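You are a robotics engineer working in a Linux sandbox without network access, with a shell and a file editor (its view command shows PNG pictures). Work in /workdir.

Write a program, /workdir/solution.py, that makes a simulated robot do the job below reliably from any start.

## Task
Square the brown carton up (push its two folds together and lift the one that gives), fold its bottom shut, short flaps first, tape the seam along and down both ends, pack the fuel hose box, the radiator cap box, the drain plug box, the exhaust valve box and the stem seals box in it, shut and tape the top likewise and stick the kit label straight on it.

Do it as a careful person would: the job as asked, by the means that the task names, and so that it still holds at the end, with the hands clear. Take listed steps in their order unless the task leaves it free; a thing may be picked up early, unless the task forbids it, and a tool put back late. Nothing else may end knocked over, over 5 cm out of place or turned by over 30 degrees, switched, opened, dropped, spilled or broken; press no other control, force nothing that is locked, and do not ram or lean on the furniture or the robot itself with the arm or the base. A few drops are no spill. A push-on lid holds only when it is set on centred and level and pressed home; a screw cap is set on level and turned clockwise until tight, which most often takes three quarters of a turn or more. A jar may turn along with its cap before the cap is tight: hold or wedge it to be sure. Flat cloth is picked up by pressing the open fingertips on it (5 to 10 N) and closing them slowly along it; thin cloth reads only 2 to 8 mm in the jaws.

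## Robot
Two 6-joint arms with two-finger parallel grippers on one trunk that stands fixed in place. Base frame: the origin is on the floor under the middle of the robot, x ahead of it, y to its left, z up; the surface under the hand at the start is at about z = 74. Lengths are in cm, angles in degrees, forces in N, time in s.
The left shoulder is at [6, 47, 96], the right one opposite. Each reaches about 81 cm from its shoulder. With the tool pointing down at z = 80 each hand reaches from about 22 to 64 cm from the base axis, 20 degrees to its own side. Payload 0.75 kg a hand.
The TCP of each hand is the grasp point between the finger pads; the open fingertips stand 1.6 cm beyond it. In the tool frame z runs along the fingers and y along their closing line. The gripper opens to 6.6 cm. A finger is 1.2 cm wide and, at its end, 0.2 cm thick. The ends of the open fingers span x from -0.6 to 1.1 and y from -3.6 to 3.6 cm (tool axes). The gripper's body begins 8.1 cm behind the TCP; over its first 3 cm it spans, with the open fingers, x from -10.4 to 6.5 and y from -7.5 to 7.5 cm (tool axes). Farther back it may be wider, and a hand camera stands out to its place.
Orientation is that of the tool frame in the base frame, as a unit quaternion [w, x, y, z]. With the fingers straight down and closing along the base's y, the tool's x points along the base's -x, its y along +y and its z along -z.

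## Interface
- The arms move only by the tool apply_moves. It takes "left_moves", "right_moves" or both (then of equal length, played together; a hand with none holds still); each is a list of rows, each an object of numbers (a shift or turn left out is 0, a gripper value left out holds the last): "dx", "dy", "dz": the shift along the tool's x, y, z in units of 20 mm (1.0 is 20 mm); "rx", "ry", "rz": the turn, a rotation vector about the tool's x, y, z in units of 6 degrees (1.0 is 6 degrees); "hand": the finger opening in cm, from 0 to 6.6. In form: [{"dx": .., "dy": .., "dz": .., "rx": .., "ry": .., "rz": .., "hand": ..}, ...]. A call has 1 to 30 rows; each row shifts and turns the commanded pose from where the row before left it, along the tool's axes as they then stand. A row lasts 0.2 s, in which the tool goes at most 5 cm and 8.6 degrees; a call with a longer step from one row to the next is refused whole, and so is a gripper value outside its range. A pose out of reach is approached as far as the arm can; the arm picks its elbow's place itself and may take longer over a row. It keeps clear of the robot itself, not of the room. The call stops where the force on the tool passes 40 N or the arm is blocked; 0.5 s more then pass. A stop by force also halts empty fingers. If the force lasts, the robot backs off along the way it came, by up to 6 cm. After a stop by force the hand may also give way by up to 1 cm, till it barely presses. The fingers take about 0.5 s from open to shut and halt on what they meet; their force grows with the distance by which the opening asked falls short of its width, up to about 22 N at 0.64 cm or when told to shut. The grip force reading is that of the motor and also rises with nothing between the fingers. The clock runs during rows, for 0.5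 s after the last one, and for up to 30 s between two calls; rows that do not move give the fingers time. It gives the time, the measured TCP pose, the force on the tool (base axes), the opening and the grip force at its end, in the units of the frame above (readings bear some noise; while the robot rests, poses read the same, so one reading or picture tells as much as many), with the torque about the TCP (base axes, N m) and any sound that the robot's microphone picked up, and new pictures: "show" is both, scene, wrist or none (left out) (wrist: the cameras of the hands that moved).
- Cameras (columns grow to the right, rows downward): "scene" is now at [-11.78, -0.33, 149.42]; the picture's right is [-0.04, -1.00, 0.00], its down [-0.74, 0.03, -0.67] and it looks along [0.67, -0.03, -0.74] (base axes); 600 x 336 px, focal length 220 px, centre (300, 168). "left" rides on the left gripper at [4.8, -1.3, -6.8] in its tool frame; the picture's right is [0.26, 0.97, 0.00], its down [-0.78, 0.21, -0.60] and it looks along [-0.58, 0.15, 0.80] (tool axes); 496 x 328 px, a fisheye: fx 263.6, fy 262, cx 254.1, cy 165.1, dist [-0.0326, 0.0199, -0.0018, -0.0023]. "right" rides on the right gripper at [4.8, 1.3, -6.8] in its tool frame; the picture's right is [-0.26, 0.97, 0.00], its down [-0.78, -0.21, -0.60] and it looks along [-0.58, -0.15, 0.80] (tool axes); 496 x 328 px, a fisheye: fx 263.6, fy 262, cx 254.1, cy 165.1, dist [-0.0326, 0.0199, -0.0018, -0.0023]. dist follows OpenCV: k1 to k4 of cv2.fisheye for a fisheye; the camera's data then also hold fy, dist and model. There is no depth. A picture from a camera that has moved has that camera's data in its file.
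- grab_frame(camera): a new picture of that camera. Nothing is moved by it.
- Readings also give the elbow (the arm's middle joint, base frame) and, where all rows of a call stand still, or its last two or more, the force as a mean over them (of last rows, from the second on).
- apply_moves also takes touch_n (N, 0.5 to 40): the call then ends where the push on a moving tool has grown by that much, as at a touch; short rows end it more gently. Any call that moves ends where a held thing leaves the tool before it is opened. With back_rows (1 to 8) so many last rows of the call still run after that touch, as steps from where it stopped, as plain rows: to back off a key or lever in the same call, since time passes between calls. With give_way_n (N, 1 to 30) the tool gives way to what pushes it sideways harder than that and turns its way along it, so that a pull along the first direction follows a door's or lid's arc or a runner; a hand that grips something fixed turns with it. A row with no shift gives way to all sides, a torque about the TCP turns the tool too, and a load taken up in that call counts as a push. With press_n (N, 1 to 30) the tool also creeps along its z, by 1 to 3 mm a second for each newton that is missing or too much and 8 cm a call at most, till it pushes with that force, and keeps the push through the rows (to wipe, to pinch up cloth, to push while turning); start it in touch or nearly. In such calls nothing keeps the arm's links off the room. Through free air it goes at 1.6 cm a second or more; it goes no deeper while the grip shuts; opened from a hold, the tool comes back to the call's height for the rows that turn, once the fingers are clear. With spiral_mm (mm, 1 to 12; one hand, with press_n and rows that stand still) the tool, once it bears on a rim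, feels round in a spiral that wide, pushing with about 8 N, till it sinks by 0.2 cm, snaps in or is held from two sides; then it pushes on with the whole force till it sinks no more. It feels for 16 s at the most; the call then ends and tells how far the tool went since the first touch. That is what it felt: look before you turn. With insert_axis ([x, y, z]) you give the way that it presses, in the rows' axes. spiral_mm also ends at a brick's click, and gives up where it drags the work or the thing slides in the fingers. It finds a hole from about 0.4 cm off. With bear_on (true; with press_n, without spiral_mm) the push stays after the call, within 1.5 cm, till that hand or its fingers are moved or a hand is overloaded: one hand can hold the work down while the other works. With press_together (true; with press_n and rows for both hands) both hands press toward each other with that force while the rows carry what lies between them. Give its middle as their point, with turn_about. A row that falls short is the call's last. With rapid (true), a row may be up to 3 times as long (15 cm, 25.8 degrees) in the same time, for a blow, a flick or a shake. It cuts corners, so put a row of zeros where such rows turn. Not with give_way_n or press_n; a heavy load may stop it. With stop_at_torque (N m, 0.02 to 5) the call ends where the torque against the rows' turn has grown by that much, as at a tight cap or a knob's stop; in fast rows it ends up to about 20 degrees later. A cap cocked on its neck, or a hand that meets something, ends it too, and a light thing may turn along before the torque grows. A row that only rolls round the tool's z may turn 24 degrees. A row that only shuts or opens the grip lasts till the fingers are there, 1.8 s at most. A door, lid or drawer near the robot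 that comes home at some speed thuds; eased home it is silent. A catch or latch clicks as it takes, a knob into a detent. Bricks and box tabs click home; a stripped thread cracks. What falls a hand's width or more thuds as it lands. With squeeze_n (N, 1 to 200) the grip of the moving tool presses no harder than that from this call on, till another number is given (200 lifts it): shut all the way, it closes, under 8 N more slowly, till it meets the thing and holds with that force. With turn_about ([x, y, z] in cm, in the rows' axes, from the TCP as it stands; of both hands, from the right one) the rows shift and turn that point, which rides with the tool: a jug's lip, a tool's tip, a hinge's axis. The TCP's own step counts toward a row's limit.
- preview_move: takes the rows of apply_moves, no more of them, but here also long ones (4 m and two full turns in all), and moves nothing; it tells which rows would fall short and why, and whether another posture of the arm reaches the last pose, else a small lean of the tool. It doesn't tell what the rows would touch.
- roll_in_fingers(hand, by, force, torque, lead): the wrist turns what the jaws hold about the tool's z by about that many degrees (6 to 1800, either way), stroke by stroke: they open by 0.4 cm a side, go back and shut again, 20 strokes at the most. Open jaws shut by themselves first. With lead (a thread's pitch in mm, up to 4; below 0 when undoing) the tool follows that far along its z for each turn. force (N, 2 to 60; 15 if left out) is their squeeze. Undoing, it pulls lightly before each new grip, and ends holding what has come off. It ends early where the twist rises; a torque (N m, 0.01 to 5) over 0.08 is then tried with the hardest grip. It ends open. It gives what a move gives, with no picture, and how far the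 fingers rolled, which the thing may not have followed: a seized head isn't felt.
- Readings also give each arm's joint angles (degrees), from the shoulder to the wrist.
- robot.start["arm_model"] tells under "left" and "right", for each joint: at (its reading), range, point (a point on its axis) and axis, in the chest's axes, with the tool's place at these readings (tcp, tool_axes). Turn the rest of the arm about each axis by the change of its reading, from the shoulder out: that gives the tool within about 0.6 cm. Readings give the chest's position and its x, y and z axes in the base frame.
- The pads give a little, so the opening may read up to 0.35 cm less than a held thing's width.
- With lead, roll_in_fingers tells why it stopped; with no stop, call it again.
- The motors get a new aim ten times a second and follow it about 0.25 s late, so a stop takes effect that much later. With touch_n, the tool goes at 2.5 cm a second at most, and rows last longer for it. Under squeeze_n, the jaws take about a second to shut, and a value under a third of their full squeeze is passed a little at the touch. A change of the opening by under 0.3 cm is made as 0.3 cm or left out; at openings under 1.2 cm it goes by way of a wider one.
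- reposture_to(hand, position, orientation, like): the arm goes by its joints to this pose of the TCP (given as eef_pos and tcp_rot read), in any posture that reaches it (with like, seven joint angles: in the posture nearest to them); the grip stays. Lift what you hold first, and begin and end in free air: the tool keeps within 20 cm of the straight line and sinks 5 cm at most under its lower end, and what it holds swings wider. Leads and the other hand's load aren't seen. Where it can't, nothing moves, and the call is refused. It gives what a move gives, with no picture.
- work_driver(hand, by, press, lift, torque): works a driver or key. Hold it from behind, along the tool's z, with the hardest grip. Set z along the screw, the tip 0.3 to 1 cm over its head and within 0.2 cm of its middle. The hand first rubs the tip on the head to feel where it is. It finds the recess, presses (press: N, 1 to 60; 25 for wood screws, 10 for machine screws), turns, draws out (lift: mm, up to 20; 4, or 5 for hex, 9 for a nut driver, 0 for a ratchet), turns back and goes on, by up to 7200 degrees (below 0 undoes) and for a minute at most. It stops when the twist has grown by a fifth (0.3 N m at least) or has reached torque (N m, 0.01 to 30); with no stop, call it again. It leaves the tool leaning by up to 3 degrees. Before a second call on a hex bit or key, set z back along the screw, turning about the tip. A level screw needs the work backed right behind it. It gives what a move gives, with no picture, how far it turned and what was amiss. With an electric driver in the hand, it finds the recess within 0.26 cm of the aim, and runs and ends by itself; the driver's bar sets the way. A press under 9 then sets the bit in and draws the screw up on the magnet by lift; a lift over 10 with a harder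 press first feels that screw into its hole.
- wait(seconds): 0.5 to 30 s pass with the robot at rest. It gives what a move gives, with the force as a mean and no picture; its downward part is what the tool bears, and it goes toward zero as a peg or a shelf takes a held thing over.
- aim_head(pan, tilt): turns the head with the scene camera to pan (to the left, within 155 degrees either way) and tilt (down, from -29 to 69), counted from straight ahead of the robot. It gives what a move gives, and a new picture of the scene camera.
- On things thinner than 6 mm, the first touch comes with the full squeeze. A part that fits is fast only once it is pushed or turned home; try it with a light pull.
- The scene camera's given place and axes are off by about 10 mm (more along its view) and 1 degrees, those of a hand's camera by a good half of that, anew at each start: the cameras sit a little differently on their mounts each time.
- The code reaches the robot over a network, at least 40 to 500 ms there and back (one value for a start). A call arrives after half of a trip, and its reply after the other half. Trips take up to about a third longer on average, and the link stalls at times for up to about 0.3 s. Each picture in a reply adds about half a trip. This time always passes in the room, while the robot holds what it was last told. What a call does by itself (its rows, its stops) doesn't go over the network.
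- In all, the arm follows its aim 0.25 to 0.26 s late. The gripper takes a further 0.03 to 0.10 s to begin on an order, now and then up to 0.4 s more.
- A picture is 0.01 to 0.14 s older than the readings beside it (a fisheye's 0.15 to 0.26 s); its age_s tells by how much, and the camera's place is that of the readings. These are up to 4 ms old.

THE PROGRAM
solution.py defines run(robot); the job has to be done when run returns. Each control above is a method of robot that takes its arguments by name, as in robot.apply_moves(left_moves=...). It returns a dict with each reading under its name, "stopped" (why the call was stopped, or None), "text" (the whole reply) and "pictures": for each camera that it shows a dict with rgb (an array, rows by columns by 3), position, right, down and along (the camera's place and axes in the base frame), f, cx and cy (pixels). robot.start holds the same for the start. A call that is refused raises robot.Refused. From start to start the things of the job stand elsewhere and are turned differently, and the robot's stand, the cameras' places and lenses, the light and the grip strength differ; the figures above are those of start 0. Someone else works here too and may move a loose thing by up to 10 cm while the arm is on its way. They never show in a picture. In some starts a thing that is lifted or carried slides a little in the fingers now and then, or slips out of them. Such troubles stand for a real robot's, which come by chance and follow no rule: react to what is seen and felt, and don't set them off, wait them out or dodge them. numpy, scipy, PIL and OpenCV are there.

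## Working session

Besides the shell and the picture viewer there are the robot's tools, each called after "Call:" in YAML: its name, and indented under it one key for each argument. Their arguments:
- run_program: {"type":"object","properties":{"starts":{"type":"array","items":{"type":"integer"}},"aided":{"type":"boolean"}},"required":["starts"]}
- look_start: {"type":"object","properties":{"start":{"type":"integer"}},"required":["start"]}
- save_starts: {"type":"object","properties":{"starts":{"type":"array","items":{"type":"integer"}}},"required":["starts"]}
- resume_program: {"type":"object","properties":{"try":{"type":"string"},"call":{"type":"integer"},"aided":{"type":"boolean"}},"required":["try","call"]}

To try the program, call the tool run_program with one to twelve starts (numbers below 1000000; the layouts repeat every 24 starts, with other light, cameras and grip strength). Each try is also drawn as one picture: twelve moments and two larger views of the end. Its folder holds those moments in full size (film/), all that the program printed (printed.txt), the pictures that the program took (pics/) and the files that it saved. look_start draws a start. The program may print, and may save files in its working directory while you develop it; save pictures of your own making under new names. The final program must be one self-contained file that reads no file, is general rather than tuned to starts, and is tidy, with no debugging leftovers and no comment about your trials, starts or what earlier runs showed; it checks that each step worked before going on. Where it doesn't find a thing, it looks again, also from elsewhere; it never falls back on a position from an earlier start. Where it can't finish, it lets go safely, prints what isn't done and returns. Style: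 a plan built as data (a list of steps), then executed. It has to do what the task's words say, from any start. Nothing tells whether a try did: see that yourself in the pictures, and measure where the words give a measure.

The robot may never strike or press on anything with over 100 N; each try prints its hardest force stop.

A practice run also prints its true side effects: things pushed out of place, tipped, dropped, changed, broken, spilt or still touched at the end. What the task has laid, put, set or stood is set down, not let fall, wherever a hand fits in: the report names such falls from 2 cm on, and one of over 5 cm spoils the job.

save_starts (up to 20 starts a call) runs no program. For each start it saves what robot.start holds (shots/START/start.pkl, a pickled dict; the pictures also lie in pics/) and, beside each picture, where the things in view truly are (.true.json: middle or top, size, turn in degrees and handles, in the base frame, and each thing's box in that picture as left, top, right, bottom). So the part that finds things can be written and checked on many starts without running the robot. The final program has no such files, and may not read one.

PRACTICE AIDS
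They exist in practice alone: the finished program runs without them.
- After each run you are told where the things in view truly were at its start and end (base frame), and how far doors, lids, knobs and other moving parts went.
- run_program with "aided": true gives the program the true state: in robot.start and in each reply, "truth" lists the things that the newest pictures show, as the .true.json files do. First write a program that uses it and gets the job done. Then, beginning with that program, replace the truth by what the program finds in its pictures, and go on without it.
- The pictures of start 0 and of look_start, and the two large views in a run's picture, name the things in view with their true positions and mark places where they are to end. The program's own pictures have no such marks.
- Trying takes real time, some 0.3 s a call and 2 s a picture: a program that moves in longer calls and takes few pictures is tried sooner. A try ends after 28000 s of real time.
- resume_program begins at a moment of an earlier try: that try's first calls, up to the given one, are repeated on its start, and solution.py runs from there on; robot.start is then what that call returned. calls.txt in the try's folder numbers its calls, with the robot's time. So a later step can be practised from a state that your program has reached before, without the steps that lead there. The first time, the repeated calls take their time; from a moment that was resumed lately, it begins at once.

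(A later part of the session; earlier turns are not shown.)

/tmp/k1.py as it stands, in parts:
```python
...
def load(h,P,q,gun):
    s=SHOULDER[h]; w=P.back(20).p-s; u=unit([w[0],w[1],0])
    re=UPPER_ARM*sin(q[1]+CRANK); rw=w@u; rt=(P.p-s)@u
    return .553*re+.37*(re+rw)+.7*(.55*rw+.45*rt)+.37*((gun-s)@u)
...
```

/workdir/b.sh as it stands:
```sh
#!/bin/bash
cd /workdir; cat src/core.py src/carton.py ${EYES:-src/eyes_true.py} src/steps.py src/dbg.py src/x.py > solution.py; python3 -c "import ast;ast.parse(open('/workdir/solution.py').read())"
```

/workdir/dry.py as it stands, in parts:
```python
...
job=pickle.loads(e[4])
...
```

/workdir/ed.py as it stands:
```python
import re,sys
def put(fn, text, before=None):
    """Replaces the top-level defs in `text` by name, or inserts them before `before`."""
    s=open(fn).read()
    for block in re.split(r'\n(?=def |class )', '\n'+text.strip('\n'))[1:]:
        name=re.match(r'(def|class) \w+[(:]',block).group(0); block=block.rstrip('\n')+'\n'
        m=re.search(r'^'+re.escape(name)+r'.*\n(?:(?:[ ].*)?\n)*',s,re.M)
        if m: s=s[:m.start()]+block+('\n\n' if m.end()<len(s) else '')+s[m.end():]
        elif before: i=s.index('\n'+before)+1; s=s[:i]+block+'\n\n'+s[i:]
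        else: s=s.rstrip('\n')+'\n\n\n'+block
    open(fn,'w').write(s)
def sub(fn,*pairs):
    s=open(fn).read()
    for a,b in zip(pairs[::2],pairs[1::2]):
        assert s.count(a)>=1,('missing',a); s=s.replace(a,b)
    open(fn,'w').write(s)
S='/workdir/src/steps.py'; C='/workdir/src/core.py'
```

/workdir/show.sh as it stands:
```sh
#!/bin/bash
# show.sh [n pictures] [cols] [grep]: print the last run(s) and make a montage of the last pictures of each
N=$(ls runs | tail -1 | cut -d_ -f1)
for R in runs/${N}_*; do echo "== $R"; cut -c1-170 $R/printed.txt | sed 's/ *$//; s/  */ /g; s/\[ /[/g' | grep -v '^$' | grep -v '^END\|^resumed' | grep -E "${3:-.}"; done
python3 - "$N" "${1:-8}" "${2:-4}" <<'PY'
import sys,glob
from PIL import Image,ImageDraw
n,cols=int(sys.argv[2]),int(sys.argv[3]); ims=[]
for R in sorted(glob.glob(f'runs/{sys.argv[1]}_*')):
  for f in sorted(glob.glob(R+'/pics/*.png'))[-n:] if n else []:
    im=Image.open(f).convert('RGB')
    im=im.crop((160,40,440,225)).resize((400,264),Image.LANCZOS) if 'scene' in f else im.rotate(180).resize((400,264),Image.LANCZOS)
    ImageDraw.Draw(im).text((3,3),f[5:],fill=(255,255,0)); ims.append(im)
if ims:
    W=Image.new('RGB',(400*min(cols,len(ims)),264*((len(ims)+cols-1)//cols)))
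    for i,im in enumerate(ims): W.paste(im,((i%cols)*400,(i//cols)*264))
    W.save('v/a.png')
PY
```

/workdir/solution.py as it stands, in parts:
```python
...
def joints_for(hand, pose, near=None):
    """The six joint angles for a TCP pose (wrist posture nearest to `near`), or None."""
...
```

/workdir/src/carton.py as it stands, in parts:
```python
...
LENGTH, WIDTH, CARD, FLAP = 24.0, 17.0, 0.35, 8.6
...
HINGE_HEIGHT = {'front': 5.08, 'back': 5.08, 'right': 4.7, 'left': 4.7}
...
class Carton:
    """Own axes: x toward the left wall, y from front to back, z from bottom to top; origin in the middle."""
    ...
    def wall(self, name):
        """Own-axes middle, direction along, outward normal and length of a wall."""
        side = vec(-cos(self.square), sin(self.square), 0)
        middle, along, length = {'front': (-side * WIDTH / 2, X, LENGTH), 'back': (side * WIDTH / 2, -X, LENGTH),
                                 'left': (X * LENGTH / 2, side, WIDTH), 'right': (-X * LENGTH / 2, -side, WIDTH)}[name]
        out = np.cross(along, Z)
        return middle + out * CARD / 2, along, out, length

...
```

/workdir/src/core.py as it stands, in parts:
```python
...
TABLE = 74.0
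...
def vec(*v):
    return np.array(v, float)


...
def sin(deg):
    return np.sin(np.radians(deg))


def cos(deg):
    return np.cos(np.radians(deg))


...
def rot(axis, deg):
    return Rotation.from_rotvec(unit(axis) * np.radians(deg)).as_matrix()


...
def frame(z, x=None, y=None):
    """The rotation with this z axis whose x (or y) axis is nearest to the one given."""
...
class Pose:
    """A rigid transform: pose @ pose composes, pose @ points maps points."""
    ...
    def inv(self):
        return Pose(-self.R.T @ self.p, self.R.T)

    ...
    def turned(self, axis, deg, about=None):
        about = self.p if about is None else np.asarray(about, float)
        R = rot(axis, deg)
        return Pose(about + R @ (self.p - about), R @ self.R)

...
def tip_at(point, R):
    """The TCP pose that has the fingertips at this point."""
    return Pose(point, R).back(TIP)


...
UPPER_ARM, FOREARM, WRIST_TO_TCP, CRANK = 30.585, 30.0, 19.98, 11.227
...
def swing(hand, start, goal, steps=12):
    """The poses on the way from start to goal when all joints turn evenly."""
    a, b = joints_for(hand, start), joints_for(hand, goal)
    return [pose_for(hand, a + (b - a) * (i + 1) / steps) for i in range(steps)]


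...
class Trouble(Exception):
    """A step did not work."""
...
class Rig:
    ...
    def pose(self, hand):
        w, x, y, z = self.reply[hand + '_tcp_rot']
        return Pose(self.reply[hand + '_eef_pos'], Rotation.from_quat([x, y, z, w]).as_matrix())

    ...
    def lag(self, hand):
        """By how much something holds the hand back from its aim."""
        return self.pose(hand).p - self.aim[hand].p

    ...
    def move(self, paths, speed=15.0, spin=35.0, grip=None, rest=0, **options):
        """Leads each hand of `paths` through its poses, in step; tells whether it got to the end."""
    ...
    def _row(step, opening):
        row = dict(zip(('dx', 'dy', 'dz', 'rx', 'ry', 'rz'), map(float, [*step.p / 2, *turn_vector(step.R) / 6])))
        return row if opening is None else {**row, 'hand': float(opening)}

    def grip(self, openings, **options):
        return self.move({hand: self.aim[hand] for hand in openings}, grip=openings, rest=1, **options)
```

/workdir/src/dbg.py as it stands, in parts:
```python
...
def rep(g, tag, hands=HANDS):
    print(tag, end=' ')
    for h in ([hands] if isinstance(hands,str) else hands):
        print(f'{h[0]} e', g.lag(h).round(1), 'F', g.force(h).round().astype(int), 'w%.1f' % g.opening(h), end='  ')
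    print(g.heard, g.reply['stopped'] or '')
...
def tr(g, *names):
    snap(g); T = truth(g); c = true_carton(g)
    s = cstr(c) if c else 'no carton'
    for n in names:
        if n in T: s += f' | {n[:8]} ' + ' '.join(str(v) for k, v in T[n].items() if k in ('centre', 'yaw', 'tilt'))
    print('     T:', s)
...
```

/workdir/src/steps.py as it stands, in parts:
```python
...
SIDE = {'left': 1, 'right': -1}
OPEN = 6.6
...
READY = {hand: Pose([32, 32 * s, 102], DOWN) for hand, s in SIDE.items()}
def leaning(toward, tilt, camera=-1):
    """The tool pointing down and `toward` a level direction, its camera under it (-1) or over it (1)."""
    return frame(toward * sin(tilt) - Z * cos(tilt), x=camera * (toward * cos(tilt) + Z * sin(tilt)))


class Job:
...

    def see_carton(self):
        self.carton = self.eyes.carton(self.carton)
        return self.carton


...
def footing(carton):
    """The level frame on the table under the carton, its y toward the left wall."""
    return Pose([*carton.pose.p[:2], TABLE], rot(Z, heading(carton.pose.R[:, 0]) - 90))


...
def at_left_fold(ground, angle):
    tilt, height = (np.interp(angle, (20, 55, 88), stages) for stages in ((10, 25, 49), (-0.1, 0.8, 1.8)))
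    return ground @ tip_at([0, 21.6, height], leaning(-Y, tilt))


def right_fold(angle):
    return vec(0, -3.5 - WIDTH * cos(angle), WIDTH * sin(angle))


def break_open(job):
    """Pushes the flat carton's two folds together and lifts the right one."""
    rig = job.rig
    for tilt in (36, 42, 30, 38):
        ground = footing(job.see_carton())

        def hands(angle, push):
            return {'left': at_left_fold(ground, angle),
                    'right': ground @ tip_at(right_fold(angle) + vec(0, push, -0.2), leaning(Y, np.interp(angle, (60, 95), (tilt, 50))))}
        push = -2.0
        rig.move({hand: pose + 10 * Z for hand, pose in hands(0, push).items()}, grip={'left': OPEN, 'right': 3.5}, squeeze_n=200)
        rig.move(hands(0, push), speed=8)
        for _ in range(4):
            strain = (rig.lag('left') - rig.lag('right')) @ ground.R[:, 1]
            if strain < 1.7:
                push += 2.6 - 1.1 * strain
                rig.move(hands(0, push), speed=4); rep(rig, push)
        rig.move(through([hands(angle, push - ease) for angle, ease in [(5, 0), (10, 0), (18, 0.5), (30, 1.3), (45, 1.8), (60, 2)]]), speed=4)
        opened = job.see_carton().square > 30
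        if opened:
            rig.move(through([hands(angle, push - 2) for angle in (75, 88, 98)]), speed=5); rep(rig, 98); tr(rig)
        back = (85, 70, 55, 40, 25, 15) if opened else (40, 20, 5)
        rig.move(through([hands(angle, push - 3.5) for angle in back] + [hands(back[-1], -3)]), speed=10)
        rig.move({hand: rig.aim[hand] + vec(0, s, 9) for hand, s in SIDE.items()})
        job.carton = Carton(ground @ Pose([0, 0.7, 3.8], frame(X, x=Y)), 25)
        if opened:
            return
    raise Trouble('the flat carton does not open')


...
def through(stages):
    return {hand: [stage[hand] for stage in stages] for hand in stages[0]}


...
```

```bash
cd /workdir && cat > /tmp/e.py <<'EOF'
from ed import *
put(S,'''
def lying(ground, square):
    """The carton on its front wall, opened this far from lying flat around `ground`."""
    return Carton(ground @ Pose([0, WIDTH / 2 * (1 - cos(square)), WIDTH / 2 * sin(square) + CARD], frame(X, x=Y)), square)

def break_open(job):
    """Pushes the flat carton's two folds together and lifts the right one."""
    rig = job.rig
    for tilt in (36, 42, 30, 38):
        ground = footing(job.see_carton())

        def hands(angle, push):
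            return {'left': at_left_fold(ground, angle),
                    'right': ground @ tip_at(right_fold(angle) + vec(0, push, np.interp(angle, (50, 80), (-0.2, -1.5))),
                                             leaning(Y, np.interp(angle, (60, 95), (tilt, 48))))}
        push = -2.0
        rig.move({hand: pose + 10 * Z for hand, pose in hands(0, push).items()}, grip={'left': OPEN, 'right': 3.5}, squeeze_n=200)
        rig.move(hands(0, push), speed=8)
        for _ in range(4):
            strain = (rig.lag('left') - rig.lag('right')) @ ground.R[:, 1]
            if strain < 1.7:
                push += 2.6 - 1.1 * strain
                rig.move(hands(0, push), speed=4); rep(rig, push)
        rig.move(through([hands(angle, push - ease) for angle, ease in [(5, 0), (10, 0), (18, 0.5), (30, 1.3), (45, 1.8), (60, 2)]]), speed=4)
        opened = job.see_carton(lying(ground, 60)).square > 30
        if opened:
            rig.move(through([hands(angle, push - 2.3) for angle in (75, 88, 98)]), speed=5); rep(rig, 98); tr(rig)
        back = (85, 70, 55, 40, 25, 20) if opened else (40, 20, 5)
        rig.move(through([hands(angle, push - 3.5) for angle in back] + [hands(back[-1], -3)]), speed=10)
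        rig.move({hand: [rig.aim[hand] + vec(0, s, 9), READY[hand]] for hand, s in SIDE.items()})
        job.carton = lying(ground, 27 if opened else 2)
        if opened:
            return
    raise Trouble('the flat carton does not open')

def stand_up(job):
    rig = job.rig
    carton = job.see_carton()
    ground = Pose(carton.pose @ carton.wall('front')[0], footing(carton).R)

    def hinge(square):
        return ground @ Pose([-HINGE_HEIGHT['back'], 4.5 - WIDTH * cos(square), WIDTH * sin(square) + CARD])

    def holding(hinge, rise, pitch):
        return hinge @ Pose(7.2 * vec(-cos(rise), 0, sin(rise)), frame(rot(Y, pitch) @ rot(Z, -40) @ X, x=Y))
    near = holding(hinge(carton.square), 0, 25) + 1.2 * Z
    rig.move({'left': swing('left', rig.aim['left'], near + vec(-4, 6, 8)) + [near + vec(-4, 2, 0.5)]}, grip={'left': OPEN})
    rig.move({'left': near}, speed=8); rep(rig, 'in', 'left'); tr(rig)
    rig.move({'left': holding(hinge(carton.square + 10), 15, 20) + 7 * Z}, speed=8); tr(rig)
    rig.grip({'left': 0}, squeeze_n=200); rep(rig, 'grip', 'left'); tr(rig)
    for x, z, rise in [(39, 22.5, 30), (40, 24, 60), (42, 21.5, 82), (42, 18.8, 90)]:
        rig.move({'left': holding(Pose([x, -1, TABLE + z]), rise, rise)}, speed=8, spin=25); tr(rig)
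    rig.grip({'left': OPEN})
    rig.move({'left': [rig.aim['left'] + vec(0, 6, 5.5), READY['left'] + 6 * Z]})
    job.carton = Carton(Pose([37, 0, 87.6], frame(-Z, x=Y)), 36)
''','def break_open')
sub(S,"""    def see_carton(self):
        self.carton = self.eyes.carton(self.carton)""","""    def see_carton(self, expected=None):
        self.carton = self.eyes.carton(expected or self.carton)""")
EOF
python3 /tmp/e.py; ./b.sh; ./dry.py 050 43
```

```text
dry ok
```

Call:
resume_program:
  try: "050_start6"
  call: 43
  aided: true

```text
start 6: the program ran to its end; ended at 132 s after 30 calls; force stops 0; side effects: none; picture: runs/059_start6/film.png
truly, at the start (base frame, cm): brown carton middle [43.5, -1.5, 74.2], turned -90.0 degrees; fuel hose box middle [44.0, 20.5, 76.0], turned -93.0 degrees; brown carton inside top [39.0, -1.5, 82.8], turned -90.0 degrees; radiator cap box middle [34.8, 38.8, 76.0], turned -96.0 degrees; drain plug box middle [62.0, 18.9, 75.3], turned -63.0 degrees; exhaust valve box middle [52.5, 25.9, 75.4], turned 75.0 degrees; stem seals box middle [42.1, 39.4, 75.1], turned 74.0 degrees; kit label middle [58.5, -50.5, 81.5], turned -90.0 degrees; brown carton back bottom flap middle [34.1, -18.5, 75.2], turned to 0.0 degrees (shut 90.0, open 0.0); brown carton front bottom flap middle [34.1, -1.5, 74.2], turned to 0.0 degrees (shut 90.0, open 0.0); brown carton back wall middle [43.5, -18.5, 75.2], turned to 178.0 degrees (shut 90.0, open 0.0); brown carton left bottom flap middle [34.5, 2.0, 74.9], turned to 0.0 degrees (shut 90.0, open 0.0); brown carton left wall middle [43.5, 2.0, 74.9], turned to 2.0 degrees (shut 90.0, open 0.0); brown carton back top flap middle [52.9, -18.5, 75.2], turned to 0.0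 degrees (shut 90.0, open 0.0); brown carton front top flap middle [52.9, -1.5, 74.2], turned to 0.0 degrees (shut 90.0, open 0.0); brown carton left top flap middle [52.5, 2.0, 74.9], turned to 0.0 degrees (shut 90.0, open 0.0)
truly, at the end (base frame, cm): brown carton middle [44.1, 6.0, 74.2], turned -82.0 degrees; fuel hose box middle [33.9, 52.2, 76.0], turned -90.0 degrees; brown carton inside top [39.7, 5.4, 82.8], turned -82.0 degrees; radiator cap box middle [34.8, 38.8, 76.0], turned -96.0 degrees; drain plug box middle [60.0, 48.6, 75.3], turned -89.0 degrees; exhaust valve box middle [47.8, 56.1, 75.4], turned -178.0 degrees; stem seals box middle [42.1, 39.4, 75.1], turned 74.0 degrees; kit label middle [58.5, -50.5, 81.5], turned -90.0 degrees; brown carton back bottom flap middle [36.8, -9.9, 83.1], turned to -0.7 degrees (shut 90.0, open 0.0); red tape gun middle [35.0, -49.7, 76.9], turned 90.0 degrees; brown carton right bottom flap middle [37.8, -14.5, 78.4], turned to -0.1 degrees (shut 90.0, open 0.0); brown carton back wall middle [46.1, -8.6, 83.1], turned to 150.0 degrees (shut 90.0, open 0.0); brown carton left bottom flap middle [34.5, 9.5, 78.8], turned to 0.1 degrees (shut 90.0, open 0.0); brown carton left wall middle [43.5, 10.7, 78.8], turned to 30.0 degrees (shut 90.0, open 0.0); brown carton back top flap middle [55.4, -7.3, 83.1], turned to 0.0 degrees (shut 90.0, open 0.0); brown carton left top flap middle [52.4, 11.9, 78.8], turned to 0.0 degrees (shut 90.0, open 0.0)
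truly, parts that move: brown carton back bottom flap turns from 90 (shut) to 0 (open) degrees: 0 at the start, -0.7 to 0 on the way, -0.7 at the end; brown carton front bottom flap turns from 90 (shut) to 0 (open) degrees: 0 at the start, 0 to 0.6 on the way, 0.6 at the end; brown carton back wall turns from 90 (shut) to 0 (open) degrees: 178 at the start, 81 to 178 on the way, 150 at the end; brown carton left bottom flap turns from 90 (shut) to 0 (open) degrees: 0 at the start, 0 to 0.1 on the way, 0.1 at the end; brown carton left wall turns from 90 (shut) to 0 (open) degrees: 2 at the start, 2 to 99 on the way, 30 at the end; brown carton back top flap turns from 90 (shut) to 0 (open) degrees: 0 at the start, 0 to 0 on the way, 0 at the end; brown carton front top flap turns from 90 (shut) to 0 (open) degrees: 0 at the start, 0 to 0.1 on the way, 0.1 at the end; brown carton left top flap turns from 90 (shut) to 0 (open) degrees: 0 at the start, 0 to 0 on the way, 0 at the end
```

```bash
cd /workdir && ./show.sh 0
```

```text
== runs/059_start6
 T: p [44.4 -2.2 74.7] yaw 88 tilt 90 sq 2 B[] T[]
0.4814280326901166 l e [0. 0. 0.3] F [0 1 10] w6.6 r e [0.4 -0.5 0.1] F [-4 -7 6] w3.5
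2.5424122661971653 l e [0.4 0.5 0.3] F [-1 7 15] w6.6 r e [1. -1.7 0.1] F [-5 -18 9] w3.5
 T: p [44.1 3. 81.9] yaw 93 tilt 92 sq 57 B[] T[]
98 l e [0.2 0.3 -0.1] F [2 2 -1] w6.6 r e [0. 0. 0.7] F [-5 -7 6] w3.5
 T: p [43.6 8.5 83.7] yaw 92 tilt 90 sq 99 B[] T[]
@54 t108 push its folds together
 T: p [44. -0.5 78.5] yaw 92 tilt 90 sq 29 B[] T[]
 !! short at call 56 ["left hand out of reach, approached as far as the arm can: row 28 (row 28: the arm would meet the robot's body; short by 2.6 cm and 0.0 degrees)"]
in l e [-0.3 -0.3 0.1] F [-2 4 2] w6.6
 T: p [44. -0.5 78.5] yaw 92 tilt 90 sq 29 B[] T[]
 T: p [45.1 -1.3 78.7] yaw 98 tilt 90 sq 30 B[] T[]
grip l e [-0.1 -0.2 -0. ] F [1 -4 -3] w0.0
 T: p [45.1 -1.3 78.7] yaw 98 tilt 90 sq 30 B[] T[]
 T: p [45.1 -1.3 78.7] yaw 98 tilt 90 sq 30 B[] T[]
 T: p [45.1 -1.3 78.7] yaw 98 tilt 90 sq 30 B[] T[]
 T: p [45.1 -1.3 78.7] yaw 98 tilt 90 sq 30 B[] T[]
 T: p [45.1 -1.3 78.6] yaw 98 tilt 90 sq 30 B[] T[]
@72 t132 stand it on its head
 T: p [45.1 -1.3 78.6] yaw 98 tilt 90 sq 30 B[] T[]
TROUBLE the right hand cannot reach [31. -25. 92.] [53.1 -13.8 152.5 -113. 20.6 175.4] ['true_up:551', 'move:241', '_command:231']
```

```bash
cd /workdir && cat > src/x.py <<'EOF'
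UNTIL='look'
import re
def extra(job):
    g=job.rig; h='left'; P0=g.pose(h)
    def low(w,R):
        A=Pose([*w,104],R).back(-WRIST_TO_TCP); B=A+-24*Z
        rows=[g._row(a.inv()@b,None) for a,b in [(P0,A),(A,B)]]
        t=g.robot.preview_move(left_moves=rows)['text']
        m=re.search(r'row 2: ([^;]*); short by ([\d.]+)',t)
        if 'row 1' in t: return ' r1 '
        return '%4.0f'%(80+float(m.group(2)))+('' if 'body' in m.group(1) else '?') if m else '   -'
    for name,R in [('flat X cam under',leaning(X,90)),('p25 y-40 x=Y',frame(rot(Y,25)@rot(Z,-40)@X,x=Y)),('flat -Y cam under',leaning(-Y,90)),('p25 y-70 x=Y',frame(rot(Y,25)@rot(Z,-70)@X,x=Y)),('p25 y-70 x=-Y',frame(rot(Y,25)@rot(Z,-70)@X,x=-Y))]:
        print(name)
        for y in (-5,5,15,25): print(y,' '.join(low((x,y),R) for x in (6,10,14,17,20,23,26,29,32)))
EOF
./b.sh
```

```text
(no output)
```

Call:
run_program:
  starts: [6]
  aided: true

```text
start 6: the program ran to its end; ended at 19 s after 180 calls; force stops 0; side effects: none; picture: runs/060_start6/film.png
truly, at the start (base frame, cm): brown carton middle [43.5, -1.5, 74.2], turned -90.0 degrees; fuel hose box middle [44.0, 20.5, 76.0], turned -93.0 degrees; brown carton inside top [39.0, -1.5, 82.8], turned -90.0 degrees; radiator cap box middle [34.8, 38.8, 76.0], turned -96.0 degrees; drain plug box middle [62.0, 18.9, 75.3], turned -63.0 degrees; exhaust valve box middle [52.5, 25.9, 75.4], turned 75.0 degrees; stem seals box middle [42.1, 39.4, 75.1], turned 74.0 degrees; kit label middle [58.5, -50.5, 81.5], turned -90.0 degrees; brown carton back bottom flap middle [34.1, -18.5, 75.2], turned to 0.0 degrees (shut 90.0, open 0.0); brown carton front bottom flap middle [34.1, -1.5, 74.2], turned to 0.0 degrees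 (shut 90.0, open 0.0); brown carton back wall middle [43.5, -18.5, 75.2], turned to 178.0 degrees (shut 90.0, open 0.0); brown carton left bottom flap middle [34.5, 2.0, 74.9], turned to 0.0 degrees (shut 90.0, open 0.0); brown carton left wall middle [43.5, 2.0, 74.9], turned to 2.0 degrees (shut 90.0, open 0.0); brown carton back top flap middle [52.9, -18.5, 75.2], turned to 0.0 degrees (shut 90.0, open 0.0); brown carton front top flap middle [52.9, -1.5, 74.2], turned to 0.0 degrees (shut 90.0, open 0.0); brown carton left top flap middle [52.5, 2.0, 74.9], turned to 0.0 degrees (shut 90.0, open 0.0)
truly, at the end (base frame, cm): brown carton middle [43.5, -1.5, 74.2], turned -90.0 degrees; fuel hose box middle [44.0, 20.5, 76.0], turned -93.0 degrees; brown carton inside top [39.0, -1.5, 82.8], turned -90.0 degrees; radiator cap box middle [34.8, 38.8, 76.0], turned -96.0 degrees; drain plug box middle [62.0, 18.9, 75.3], turned -63.0 degrees; exhaust valve box middle [52.5, 25.9, 75.4], turned 75.0 degrees; stem seals box middle [42.1, 39.4, 75.1], turned 74.0 degrees; kit label middle [58.5, -50.5, 81.5], turned -90.0 degrees; brown carton back bottom flap middle [34.1, -18.5, 75.2], turned to 0.0 degrees (shut 90.0, open 0.0); brown carton front bottom flap middle [34.1, -1.5, 74.2], turned to 0.0 degrees (shut 90.0, open 0.0); brown carton back wall middle [43.5, -18.5, 75.2], turned to 178.0 degrees (shut 90.0, open 0.0); brown carton left bottom flap middle [34.5, 2.0, 74.9], turned to 0.0 degrees (shut 90.0, open 0.0); brown carton left wall middle [43.5, 2.0, 74.9], turned to 2.0 degrees (shut 90.0, open 0.0); brown carton back top flap middle [52.9, -18.5, 75.2], turned to 0.0 degrees (shut 90.0, open 0.0); brown carton front top flap middle [52.9,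 -1.5, 74.2], turned to 0.0 degrees (shut 90.0, open 0.0); brown carton left top flap middle [52.5, 2.0, 74.9], turned to 0.0 degrees (shut 90.0, open 0.0)
truly, parts that move: brown carton back bottom flap turns from 90 (shut) to 0 (open) degrees: 0 at the start, 0 to 0 on the way, 0 at the end; brown carton front bottom flap turns from 90 (shut) to 0 (open) degrees: 0 at the start, 0 to 0 on the way, 0 at the end; brown carton back wall turns from 90 (shut) to 0 (open) degrees: 178 at the start, 178 to 178 on the way, 178 at the end; brown carton left bottom flap turns from 90 (shut) to 0 (open) degrees: 0 at the start, 0 to 0 on the way, 0 at the end; brown carton left wall turns from 90 (shut) to 0 (open) degrees: 2 at the start, 2 to 2 on the way, 2 at the end; brown carton back top flap turns from 90 (shut) to 0 (open) degrees: 0 at the start, 0 to 0 on the way, 0 at the end; brown carton front top flap turns from 90 (shut) to 0 (open) degrees: 0 at the start, 0 to 0 on the way, 0 at the end; brown carton left top flap turns from 90 (shut) to 0 (open) degrees: 0 at the start, 0 to 0 on the way, 0 at the end
```

```bash
cd /workdir && ./show.sh 0
```

```text
== runs/060_start6
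flat X cam under
 !! short at call 1 ["left hand would fall short: row 2 (row 2: the arm would meet the robot's body; short by 9.0 cm and 0.0 degrees; no clear posture reaches the last
 !! short at call 2 ["left hand would fall short: row 2 (row 2: the arm would meet the robot's body; short by 7.1 cm and 0.0 degrees; no clear posture reaches the last
 !! short at call 3 ["left hand would fall short: row 2 (row 2: the arm would meet the robot's body; short by 6.8 cm and 0.0 degrees; no clear posture reaches the last
 !! short at call 4 ["left hand would fall short: row 2 (row 2: the arm would meet the robot's body; short by 6.0 cm and 0.0 degrees; no clear posture reaches the last
 !! short at call 5 ["left hand would fall short: row 2 (row 2: the arm would meet the robot's body; short by 3.4 cm and 0.0 degrees; no clear posture reaches the last
 !! short at call 6 ['left hand would fall short: row 1, 2 (row 1: the arm would meet the other arm; short by 1.7 cm and 5.0 degrees; no clear posture reaches the last
 !! short at call 7 ['left hand would fall short: row 1, 2 (row 1: the arm would meet the other arm; short by 4.4 cm and 13.0 degrees; no clear posture reaches the last
 !! short at call 8 ['left hand would fall short: row 1, 2 (row 1: the arm would meet the other arm; short by 7.2 cm and 20.0 degrees; no clear posture reaches the last
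 !! short at call 9 ['left hand would fall short: row 1, 2 (row 1: the arm would meet the other arm; short by 7.5 cm and 20.0 degrees; no clear posture reaches the last
-5 89 87 87 86 83 r1 r1 r1 r1
 !! short at call 10 ["left hand would fall short: row 2 (row 2: the arm would meet the robot's body; short by 9.2 cm and 0.0 degrees; no clear posture reaches the last
 !! short at call 11 ["left hand would fall short: row 2 (row 2: the arm would meet the robot's body; short by 7.2 cm and 0.0 degrees; no clear posture reaches the last
 !! short at call 12 ["left hand would fall short: row 2 (row 2: the arm would meet the robot's body; short by 6.8 cm and 0.0 degrees; no clear posture reaches the last
 !! short at call 13 ["left hand would fall short: row 2 (row 2: the arm would meet the robot's body; short by 5.9 cm and 0.0 degrees; no clear posture reaches the last
 !! short at call 14 ["left hand would fall short: row 2 (row 2: the arm would meet the robot's body; short by 1.0 cm and 0.0 degrees; no clear posture reaches the last
5 89 87 87 86 81 - - - -
 !! short at call 19 ["left hand would fall short: row 2 (row 2: the arm would meet the robot's body; short by 9.2 cm and 0.0 degrees; no clear posture reaches the last
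 !! short at call 20 ["left hand would fall short: row 2 (row 2: the arm would meet the robot's body; short by 7.1 cm and 0.0 degrees; no clear posture reaches the last
 !! short at call 21 ["left hand would fall short: row 2 (row 2: the arm would meet the robot's body; short by 6.8 cm and 0.0 degrees; no clear posture reaches the last
 !! short at call 22 ["left hand would fall short: row 2 (row 2: the arm would meet the robot's body; short by 5.4 cm and 0.0 degrees; no clear posture reaches the last
15 89 87 87 85 - - - - -
 !! short at call 28 ['left hand would fall short: row 2 (row 2: joint 6 at its end (1 is at the shoulder); short by 9.2 cm and 0.0 degrees; no clear posture reaches th
 !! short at call 29 ['left hand would fall short: row 2 (row 2: joint 6 at its end (1 is at the shoulder); short by 8.6 cm and 0.0 degrees; no clear posture reaches th
 !! short at call 30 ['left hand would fall short: row 2 (row 2: joint 6 at its end (1 is at the shoulder); short by 7.9 cm and 0.0 degrees; no clear posture reaches th
 !! short at call 31 ['left hand would fall short: row 2 (row 2: joint 6 at its end (1 is at the shoulder); short by 6.8 cm and 0.0 degrees; no clear posture reaches th
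 !! short at call 32 ['left hand would fall short: row 2 (row 2: joint 6 at its end (1 is at the shoulder); short by 4.9 cm and 0.0 degrees; another posture of the arm
 !! short at call 33 ['left hand would fall short: row 2 (row 2: joint 6 at its end (1 is at the shoulder); short by 3.0 cm and 0.0 degrees; another posture of the arm
25 89? 89? 88? 87? 85? 83? - - -
p25 y-40 x=Y
 !! short at call 37 ["left hand would fall short: row 2 (row 2: the arm would meet the robot's body; short by 14.1 cm and 0.0 degrees; no clear posture reaches the las
 !! short at call 38 ["left hand would fall short: row 2 (row 2: the arm would meet the robot's body; short by 14.1 cm and 0.0 degrees; no clear posture reaches the las
 !! short at call 39 ["left hand would fall short: row 2 (row 2: the arm would meet the robot's body; short by 12.6 cm and 0.0 degrees; no clear posture reaches the las
 !! short at call 40 ["left hand would fall short: row 2 (row 2: the arm would meet the robot's body; short by 7.1 cm and 0.0 degrees; no clear posture reaches the last
 !! short at call 41 ['left hand would fall short: row 2 (row 2: joint 2 at its end (1 is at the shoulder); short by 1.7 cm and 0.0 degrees; no clear posture reaches th
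 !! short at call 42 ['left hand would fall short: row 1, 2 (row 1: the arm would meet the other arm; short by 18.1 cm and 56.0 degrees; no clear posture reaches the la
 !! short at call 43 ['left hand would fall short: row 1, 2 (row 1: the arm would meet the other arm; short by 20.8 cm and 64.0 degrees; no clear posture reaches the la
 !! short at call 44 ['left hand would fall short: row 1, 2 (row 1: the arm would meet the other arm; short by 20.7 cm and 63.0 degrees; no clear posture reaches the la
 !! short at call 45 ['left hand would fall short: row 1, 2 (row 1: the arm would meet the other arm; short by 20.5 cm and 62.0 degrees; no clear posture reaches the la
-5 94 94 93 87 82? r1 r1 r1 r1
 !! short at call 46 ["left hand would fall short: row 2 (row 2: the arm would meet the robot's body; short by 14.3 cm and 0.0 degrees; no clear posture reaches the las
 !! short at call 47 ["left hand would fall short: row 2 (row 2: the arm would meet the robot's body; short by 14.3 cm and 0.0 degrees; no clear posture reaches the las
 !! short at call 48 ["left hand would fall short: row 2 (row 2: the arm would meet the robot's body; short by 12.8 cm and 0.0 degrees; no clear posture reaches the las
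 !! short at call 49 ["left hand would fall short: row 2 (row 2: the arm would meet the robot's body; short by 6.9 cm and 0.0 degrees; no clear posture reaches the last
 !! short at call 50 ["left hand would fall short: row 2 (row 2: the arm would meet the robot's body; short by 3.2 cm and 0.0 degrees; no clear posture reaches the last
5 94 94 93 87 83 - - - -
 !! short at call 55 ["left hand would fall short: row 2 (row 2: the arm would meet the robot's body; short by 14.4 cm and 0.0 degrees; no clear posture reaches the las
 !! short at call 56 ["left hand would fall short: row 2 (row 2: the arm would meet the robot's body; short by 14.3 cm and 0.0 degrees; no clear posture reaches the las
 !! short at call 57 ["left hand would fall short: row 2 (row 2: the arm would meet the robot's body; short by 12.9 cm and 0.0 degrees; no clear posture reaches the las
 !! short at call 58 ["left hand would fall short: row 2 (row 2: the arm would meet the robot's body; short by 7.2 cm and 0.0 degrees; no clear posture reaches the last
 !! short at call 59 ["left hand would fall short: row 2 (row 2: the arm would meet the robot's body; short by 4.1 cm and 0.0 degrees; no clear posture reaches the last
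15 94 94 93 87 84 - - - -
 !! short at call 64 ["left hand would fall short: row 2 (row 2: the arm would meet the robot's body; short by 14.5 cm and 0.0 degrees; no clear posture reaches the las
 !! short at call 65 ["left hand would fall short: row 2 (row 2: the arm would meet the robot's body; short by 14.4 cm and 0.0 degrees; no clear posture reaches the las
 !! short at call 66 ["left hand would fall short: row 2 (row 2: the arm would meet the robot's body; short by 13.0 cm and 0.0 degrees; no clear posture reaches the las
 !! short at call 67 ["left hand would fall short: row 2 (row 2: the arm would meet the robot's body; short by 7.4 cm and 0.0 degrees; no clear posture reaches the last
 !! short at call 68 ["left hand would fall short: row 2 (row 2: the arm would meet the robot's body; short by 4.3 cm and 0.0 degrees; no clear posture reaches the last
 !! short at call 71 ['left hand would fall short: row 2 (row 2: joint 4 at its end (1 is at the shoulder); short by 19.2 cm and 1.0 degrees; another posture of the arm
 !! short at call 72 ['left hand would fall short: row 1, 2 (row 1: joint 4 at its end (1 is at the shoulder); short by 0.5 cm and 4.0 degrees; another posture of the a
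25 94 94 93 87 84 - - 99? r1
flat -Y cam under
 !! short at call 73 ['left hand would fall short: row 2 (row 2: joint 4, 6 at its end (1 is at the shoulder); short by 22.8 cm and 1.0 degrees; no clear posture reache
 !! short at call 74 ['left hand would fall short: row 1, 2 (row 1: joint 6 at its end (1 is at the shoulder); short by 5.7 cm and 14.0 degrees; no clear posture reache
 !! short at call 75 ['left hand would fall short: row 1, 2 (row 1: joint 6 at its end (1 is at the shoulder); short by 9.3 cm and 22.0 degrees; no clear posture reache
 !! short at call 76 ["left hand would fall short: row 1, 2 (row 1: the arm can't take that pose from this posture; short by 15.3 cm and 35.0 degrees; no clear posture
 !! short at call 77 ["left hand would fall short: row 1, 2 (row 1: the arm can't take that pose from this posture; short by 14.4 cm and 35.0 degrees; no clear posture
 !! short at call 78 ["left hand would fall short: row 1, 2 (row 1: the arm can't take that pose from this posture; short by 15.0 cm and 36.0 degrees; no clear posture
 !! short at call 79 ['left hand would fall short: row 1, 2 (row 1: the arm would meet the other arm; short by 3.3 cm and 8.0 degrees; no clear posture reaches the last
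 !! short at call 80 ['left hand would fall short: row 1, 2 (row 1: the arm would meet the other arm; short by 11.9 cm and 30.0 degrees; no clear posture reaches the la
 !! short at call 81 ['left hand would fall short: row 1, 2 (row 1: the arm would meet the other arm; short by 13.1 cm and 33.0 degrees; no clear posture reaches the la
-5 103? r1 r1 r1 r1 r1 r1 r1 r1
 !! short at call 82 ['left hand would fall short: row 1, 2 (row 1: joint 4, 6 at its end (1 is at the shoulder); short by 1.1 cm and 3.0 degrees; no clear posture reac
 !! short at call 83 ['left hand would fall short: row 1, 2 (row 1: joint 6 at its end (1 is at the shoulder); short by 8.6 cm and 23.0 degrees; no clear posture reache
 !! short at call 84 ["left hand would fall short: row 1, 2 (row 1: the arm can't take that pose from this posture; short by 15.1 cm and 41.0 degrees; no clear posture
 !! short at call 85 ["left hand would fall short: row 2 (row 2: the arm would meet the robot's body; short by 9.5 cm and 0.0 degrees; no clear posture reaches the last
 !! short at call 86 ["left hand would fall short: row 1, 2 (row 1: the arm can't take that pose from this posture; short by 14.2 cm and 41.0 degrees; no clear posture
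 !! short at call 87 ["left hand would fall short: row 2 (row 2: the arm would meet the robot's body; short by 5.7 cm and 0.0 degrees; no clear posture reaches the last
5 r1 r1 r1 90 r1 86 - - -
 !! short at call 91 ['left hand would fall short: row 1, 2 (row 1: joint 6 at its end (1 is at the shoulder); short by 3.7 cm and 12.0 degrees; no clear posture reache
 !! short at call 92 ["left hand would fall short: row 1, 2 (row 1: the arm can't take that pose from this posture; short by 13.1 cm and 42.0 degrees; no clear posture
 !! short at call 93 ["left hand would fall short: row 2 (row 2: the arm would meet the robot's body; short by 9.6 cm and 0.0 degrees; no clear posture reaches the last
 !! short at call 94 ["left hand would fall short: row 1, 2 (row 1: the arm can't take that pose from this posture; short by 11.8 cm and 42.0 degrees; no clear posture
 !! short at call 95 ["left hand would fall short: row 2 (row 2: the arm would meet the robot's body; short by 5.8 cm and 0.0 degrees; no clear posture reaches the last
 !! short at call 96 ["left hand would fall short: row 2 (row 2: the arm would meet the robot's body; short by 5.7 cm and 0.0 degrees; no clear posture reaches the last
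15 r1 r1 90 r1 86 86 - - -
 !! short at call 100 ['left hand would fall short: row 1, 2 (row 1: joint 6 at its end (1 is at the shoulder); short by 4.7 cm and 18.0 degrees; no clear posture reach
 !! short at call 101 ["left hand would fall short: row 1, 2 (row 1: the arm can't take that pose from this posture; short by 10.3 cm and 40.0 degrees; no clear posture
 !! short at call 102 ["left hand would fall short: row 1, 2 (row 1: the arm can't take that pose from this posture; short by 9.5 cm and 41.0 degrees; no clear posture
 !! short at call 103 ['left hand would fall short: row 2 (row 2: joint 6 at its end (1 is at the shoulder); short by 9.7 cm and 0.0 degrees; no clear posture reaches t
 !! short at call 104 ['left hand would fall short: row 2 (row 2: joint 6 at its end (1 is at the shoulder); short by 7.3 cm and 0.0 degrees; no clear posture reaches t
 !! short at call 105 ["left hand would fall short: row 2 (row 2: the arm would meet the robot's body; short by 5.8 cm and 0.0 degrees; no clear posture reaches the las
 !! short at call 106 ['left hand would fall short: row 2 (row 2: joint 6 at its end (1 is at the shoulder); short by 1.1 cm and 0.0 degrees; another posture of the arm
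25 r1 r1 r1 90? 87? 86 81? - -
p25 y-70 x=Y
 !! short at call 109 ["left hand would fall short: row 2 (row 2: the arm would meet the robot's body; short by 12.1 cm and 0.0 degrees; no clear posture reaches the la
 !! short at call 110 ["left hand would fall short: row 2 (row 2: the arm would meet the robot's body; short by 12.1 cm and 0.0 degrees; no clear posture reaches the la
 !! short at call 111 ["left hand would fall short: row 2 (row 2: the arm would meet the robot's body; short by 12.0 cm and 0.0 degrees; no clear posture reaches the la
 !! short at call 112 ["left hand would fall short: row 2 (row 2: the arm would meet the robot's body; short by 11.2 cm and 0.0 degrees; no clear posture reaches the la
 !! short at call 113 ["left hand would fall short: row 2 (row 2: the arm would meet the robot's body; short by 4.5 cm and 0.0 degrees; no clear posture reaches the las
 !! short at call 114 ['left hand would fall short: row 2 (row 2: joint 4 at its end (1 is at the shoulder); short by 7.2 cm and 1.0 degrees; no clear posture reaches t
 !! short at call 115 ['left hand would fall short: row 1, 2 (row 1: joint 4 at its end (1 is at the shoulder); short by 0.8 cm and 3.0 degrees; no clear posture reache
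 !! short at call 116 ['left hand would fall short: row 1, 2 (row 1: the arm would meet the other arm; short by 6.4 cm and 20.0 degrees; no clear posture reaches the la
 !! short at call 117 ['left hand would fall short: row 1, 2 (row 1: the arm would meet the other arm; short by 9.4 cm and 29.0 degrees; no clear posture reaches the la
-5 92 92 92 91 84 87? r1 r1 r1
 !! short at call 118 ["left hand would fall short: row 2 (row 2: the arm would meet the robot's body; short by 12.3 cm and 0.0 degrees; no clear posture reaches the la
 !! short at call 119 ["left hand would fall short: row 2 (row 2: the arm would meet the robot's body; short by 12.1 cm and 0.0 degrees; no clear posture reaches the la
 !! short at call 120 ["left hand would fall short: row 2 (row 2: the arm would meet the robot's body; short by 12.1 cm and 0.0 degrees; no clear posture reaches the la
 !! short at call 121 ["left hand would fall short: row 2 (row 2: the arm would meet the robot's body; short by 11.4 cm and 0.0 degrees; no clear posture reaches the la
 !! short at call 122 ['left hand would fall short: row 2 (row 2: joint 4 at its end (1 is at the shoulder); short by 21.6 cm and 2.0 degrees; no clear posture reaches
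 !! short at call 123 ['left hand would fall short: row 1, 2 (row 1: joint 4 at its end (1 is at the shoulder); short by 1.3 cm and 6.0 degrees; no clear posture reache
 !! short at call 124 ['left hand would fall short: row 1, 2 (row 1: joint 4 at its end (1 is at the shoulder); short by 2.5 cm and 10.0 degrees; another posture of the
 !! short at call 125 ['left hand would fall short: row 1, 2 (row 1: joint 4 at its end (1 is at the shoulder); short by 3.4 cm and 14.0 degrees; another posture of the
 !! short at call 126 ['left hand would fall short: row 1, 2 (row 1: joint 4 at its end (1 is at the shoulder); short by 4.5 cm and 19.0 degrees; another posture of the
5 92 92 92 91 102? r1 r1 r1 r1
 !! short at call 127 ["left hand would fall short: row 2 (row 2: the arm would meet the robot's body; short by 12.3 cm and 0.0 degrees; no clear posture reaches the la
 !! short at call 128 ["left hand would fall short: row 2 (row 2: the arm would meet the robot's body; short by 12.3 cm and 0.0 degrees; no clear posture reaches the la
 !! short at call 129 ["left hand would fall short: row 2 (row 2: the arm would meet the robot's body; short by 12.3 cm and 0.0 degrees; no clear posture reaches the la
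 !! short at call 130 ['left hand would fall short: row 1, 2 (row 1: joint 4 at its end (1 is at the shoulder); short by 0.5 cm and 3.0 degrees; no clear posture reache
 !! short at call 131 ['left hand would fall short: row 1, 2 (row 1: joint 4 at its end (1 is at the shoulder); short by 1.5 cm and 9.0 degrees; no clear posture reache
 !! short at call 132 ['left hand would fall short: row 1, 2 (row 1: joint 4 at its end (1 is at the shoulder); short by 2.5 cm and 14.0 degrees; no clear posture reach
 !! short at call 133 ['left hand would fall short: row 1, 2 (row 1: joint 4 at its end (1 is at the shoulder); short by 3.4 cm and 19.0 degrees; another posture of the
 !! short at call 134 ['left hand would fall short: row 1, 2 (row 1: joint 4 at its end (1 is at the shoulder); short by 3.9 cm and 23.0 degrees; another posture of the
 !! short at call 135 ['left hand would fall short: row 1, 2 (row 1: joint 4 at its end (1 is at the shoulder); short by 5.0 cm and 28.0 degrees; another posture of the
15 92 92 92 r1 r1 r1 r1 r1 r1
 !! short at call 136 ["left hand would fall short: row 2 (row 2: the arm would meet the robot's body; short by 12.4 cm and 0.0 degrees; no clear posture reaches the la
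 !! short at call 137 ["left hand would fall short: row 2 (row 2: the arm would meet the robot's body; short by 12.4 cm and 0.0 degrees; no clear posture reaches the la
 !! short at call 138 ['left hand would fall short: row 1, 2 (row 1: joint 4 at its end (1 is at the shoulder); short by 0.5 cm and 4.0 degrees; no clear posture reache
 !! short at call 139 ['left hand would fall short: row 1, 2 (row 1: joint 4 at its end (1 is at the shoulder); short by 1.4 cm and 11.0 degrees; no clear posture reach
 !! short at call 140 ['left hand would fall short: row 1, 2 (row 1: joint 4 at its end (1 is at the shoulder); short by 2.1 cm and 17.0 degrees; no clear posture reach
 !! short at call 141 ['left hand would fall short: row 1, 2 (row 1: joint 4 at its end (1 is at the shoulder); short by 2.8 cm and 24.0 degrees; no clear posture reach
 !! short at call 142 ['left hand would fall short: row 1, 2 (row 1: joint 4 at its end (1 is at the shoulder); short by 3.3 cm and 29.0 degrees; another posture of the
 !! short at call 143 ['left hand would fall short: row 1, 2 (row 1: joint 4 at its end (1 is at the shoulder); short by 3.8 cm and 34.0 degrees; another posture of the
 !! short at call 144 ['left hand would fall short: row 1, 2 (row 1: joint 4 at its end (1 is at the shoulder); short by 4.5 cm and 38.0 degrees; another posture of the
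25 92 92 r1 r1 r1 r1 r1 r1 r1
p25 y-70 x=-Y
 !! short at call 145 ['left hand would fall short: row 1, 2 (row 1: joint 6 at its end (1 is at the shoulder); short by 10.5 cm and 18.0 degrees; no clear posture reac
 !! short at call 146 ["left hand would fall short: row 1, 2 (row 1: the arm can't take that pose from this posture; short by 10.3 cm and 18.0 degrees; no clear posture
 !! short at call 147 ["left hand would fall short: row 1, 2 (row 1: the arm can't take that pose from this posture; short by 8.7 cm and 16.0 degrees; no clear posture
 !! short at call 148 ["left hand would fall short: row 1, 2 (row 1: the arm can't take that pose from this posture; short by 7.3 cm and 14.0 degrees; no clear posture
 !! short at call 149 ['left hand would fall short: row 1, 2 (row 1: joint 4 at its end (1 is at the shoulder); short by 2.2 cm and 4.0 degrees; no clear posture reache
 !! short at call 150 ['left hand would fall short: row 2 (row 2: joint 4 at its end (1 is at the shoulder); short by 10.8 cm and 1.0 degrees; no clear posture reaches
 !! short at call 151 ['left hand would fall short: row 1, 2 (row 1: the arm would meet the other arm; short by 13.6 cm and 26.0 degrees; no clear posture reaches the l
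 !! short at call 152 ['left hand would fall short: row 1, 2 (row 1: the arm would meet the other arm; short by 15.8 cm and 30.0 degrees; no clear posture reaches the l
 !! short at call 153 ['left hand would fall short: row 1, 2 (row 1: the arm would meet the other arm; short by 13.0 cm and 24.0 degrees; no clear posture reaches the l
-5 r1 r1 r1 r1 r1 91? r1 r1 r1
 !! short at call 154 ["left hand would fall short: row 1, 2 (row 1: the arm can't take that pose from this posture; short by 11.3 cm and 23.0 degrees; no clear posture
 !! short at call 155 ["left hand would fall short: row 1, 2 (row 1: the arm can't take that pose from this posture; short by 9.9 cm and 21.0 degrees; no clear posture
 !! short at call 156 ['left hand would fall short: row 1, 2 (row 1: joint 4 at its end (1 is at the shoulder); short by 4.3 cm and 10.0 degrees; no clear posture reach
 !! short at call 157 ['left hand would fall short: row 1, 2 (row 1: joint 4 at its end (1 is at the shoulder); short by 2.4 cm and 6.0 degrees; no clear posture reache
 !! short at call 158 ['left hand would fall short: row 2 (row 2: joint 4 at its end (1 is at the shoulder); short by 24.0 cm and 1.0 degrees; no clear posture reaches
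5 r1 r1 r1 r1 104? - - - -
 !! short at call 163 ["left hand would fall short: row 1, 2 (row 1: the arm can't take that pose from this posture; short by 9.2 cm and 23.0 degrees; no clear posture
 !! short at call 164 ['left hand would fall short: row 1, 2 (row 1: joint 4 at its end (1 is at the shoulder); short by 4.5 cm and 12.0 degrees; no clear posture reach
 !! short at call 165 ['left hand would fall short: row 1, 2 (row 1: joint 4 at its end (1 is at the shoulder); short by 2.0 cm and 6.0 degrees; no clear posture reache
 !! short at call 166 ['left hand would fall short: row 1, 2 (row 1: joint 4 at its end (1 is at the shoulder); short by 0.4 cm and 1.0 degrees; no clear posture reache
 !! short at call 167 ["left hand would fall short: row 2 (row 2: the arm would meet the robot's body; short by 4.6 cm and 0.0 degrees; no clear posture reaches the las
15 r1 r1 r1 r1 85 - - - -
 !! short at call 172 ['left hand would fall short: row 1, 2 (row 1: joint 4 at its end (1 is at the shoulder); short by 4.5 cm and 14.0 degrees; no clear posture reach
 !! short at call 173 ['left hand would fall short: row 1, 2 (row 1: joint 4 at its end (1 is at the shoulder); short by 2.2 cm and 8.0 degrees; no clear posture reache
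 !! short at call 174 ['left hand would fall short: row 2 (row 2: joint 4 at its end (1 is at the shoulder); short by 19.2 cm and 1.0 degrees; no clear posture reaches
 !! short at call 175 ["left hand would fall short: row 2 (row 2: the arm would meet the robot's body; short by 11.5 cm and 0.0 degrees; no clear posture reaches the la
 !! short at call 176 ["left hand would fall short: row 2 (row 2: the arm would meet the robot's body; short by 4.7 cm and 0.0 degrees; no clear posture reaches the las
25 r1 r1 99? 92 85 - - - -
```

```bash
cd /workdir && sed -i 's/| grep -E "${3:-.}"; done/| grep -E "${3:-.}" | tail -${L:-45}; done/' show.sh && cat > t.py <<'EOF'
import sys,glob,pickle
ns={'__name__':'sol'}; exec(compile(open('/workdir/solution.py').read(),'solution.py','exec'),ns); globals().update({k:v for k,v in ns.items() if k[0]!='_'})
EOF
python3 - <<'EOF'
from t import *
s=pickle.load(open('shots/0/start.pkl','rb'))
m=s['arm_model']['left']; print([j['range'] for j in (m['joints'] if 'joints' in m else m)])
for w,R in [((14,25,88),leaning(X,90)),((23,25,83),leaning(X,90)),((20,5,102),frame(rot(Y,25)@rot(Z,-70)@X,x=Y)),((23,-5,87),frame(rot(Y,25)@rot(Z,-70)@X,x=Y)),((29,25,99),frame(rot(Y,25)@rot(Z,-40)@X,x=Y)),((20,25,87),leaning(-Y,90)),((20,-5,82),frame(rot(Y,25)@rot(Z,-40)@X,x=Y))]:
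    print(joints_for('left',Pose(w,R).back(-WRIST_TO_TCP)).round())
EOF
```

```text
Traceback (most recent call last):
  File "<stdin>", line 3, in <module>
TypeError: string indices must be integers, not 'str'
```

```bash
cd /workdir && python3 - <<'EOF'
from t import *
s=pickle.load(open('shots/0/start.pkl','rb'))
m=s['arm_model']['left']; print(m.get('range') or str(m)[:300])
for w,R in [((14,25,88),leaning(X,90)),((23,25,83),leaning(X,90)),((20,5,102),frame(rot(Y,25)@rot(Z,-70)@X,x=Y)),((23,-5,87),frame(rot(Y,25)@rot(Z,-70)@X,x=Y)),((29,25,99),frame(rot(Y,25)@rot(Z,-40)@X,x=Y)),((20,25,87),leaning(-Y,90)),((20,-5,82),frame(rot(Y,25)@rot(Z,-40)@X,x=Y))]:
    print(joints_for('left',Pose(w,R).back(-WRIST_TO_TCP)).round())
EOF
```

```text
[[-175.0, 175.0], [-104.0, 70.0], [0.0, 0.0], [2.0, 178.0], [-175.0, 175.0], [-105.0, 126.0], [-175.0, 175.0]]
[  70.   33.  143. -110.   89.  176.]
[  52.   45.  130. -128.   87.  176.]
[ 72.  29.  96. 180.  27. 114.]
[  72.   65.   59. -180.   25.  113.]
[  44.   16.  128. -178.   35.  106.]
[  58.   36.  137.  147.   84. -176.]
[  75.   70.   58. -115.   34.   58.]
```

```bash
cd /workdir && cat > /tmp/e.py <<'EOF'
from ed import *
put(S,'''
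def stand_up(job):
    rig = job.rig
    carton = job.see_carton()
    ground = Pose(carton.pose @ carton.wall('front')[0], footing(carton).R)
    hinge = ground @ Pose([-HINGE_HEIGHT['back'], 4.5 - WIDTH * cos(carton.square), WIDTH * sin(carton.square) + CARD])

    def holding(hinge, rise, pitch):
        return hinge @ Pose(6.8 * vec(-cos(rise), 0, sin(rise)), frame(rot(Y, pitch) @ rot(Z, -35) @ X, x=Y))
    hook = holding(hinge, 0, 38) + vec(1.2, 0, 1.2)
    rig.move({'left': swing('left', rig.aim['left'], hook + vec(-3.6, 0, 7))}, grip={'left': OPEN})
    rig.move({'left': [hook + -3.6 * X, hook]}, speed=8); rep(rig, 'in', 'left'); tr(rig)
    rig.move({'left': holding(hinge, 0, 0).turned(ground.R[:, 1], 17, ground @ ((FLAP + HINGE_HEIGHT['front']) * X))}, speed=8); tr(rig)
    rig.grip({'left': 0}, squeeze_n=200); rep(rig, 'grip', 'left'); tr(rig)
    for x, z, rise in [(39, 22.5, 30), (40, 24, 60), (42, 21.5, 82), (42, 18.8, 90)]:
        rig.move({'left': holding(Pose([x, -1, TABLE + z]), rise, rise)}, speed=8, spin=25); tr(rig)
    rig.grip({'left': OPEN})
    rig.move({'left': [rig.aim['left'] + vec(0, 6, 5.5), READY['left'] + 6 * Z]})
    job.carton = Carton(Pose([37, 0, 87.6], frame(-Z, x=Y)), 36)
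''')
EOF
python3 /tmp/e.py; echo "UNTIL='zzz'" > src/x.py; ./b.sh; ./dry.py 059 54
```

```text
dry ok
```

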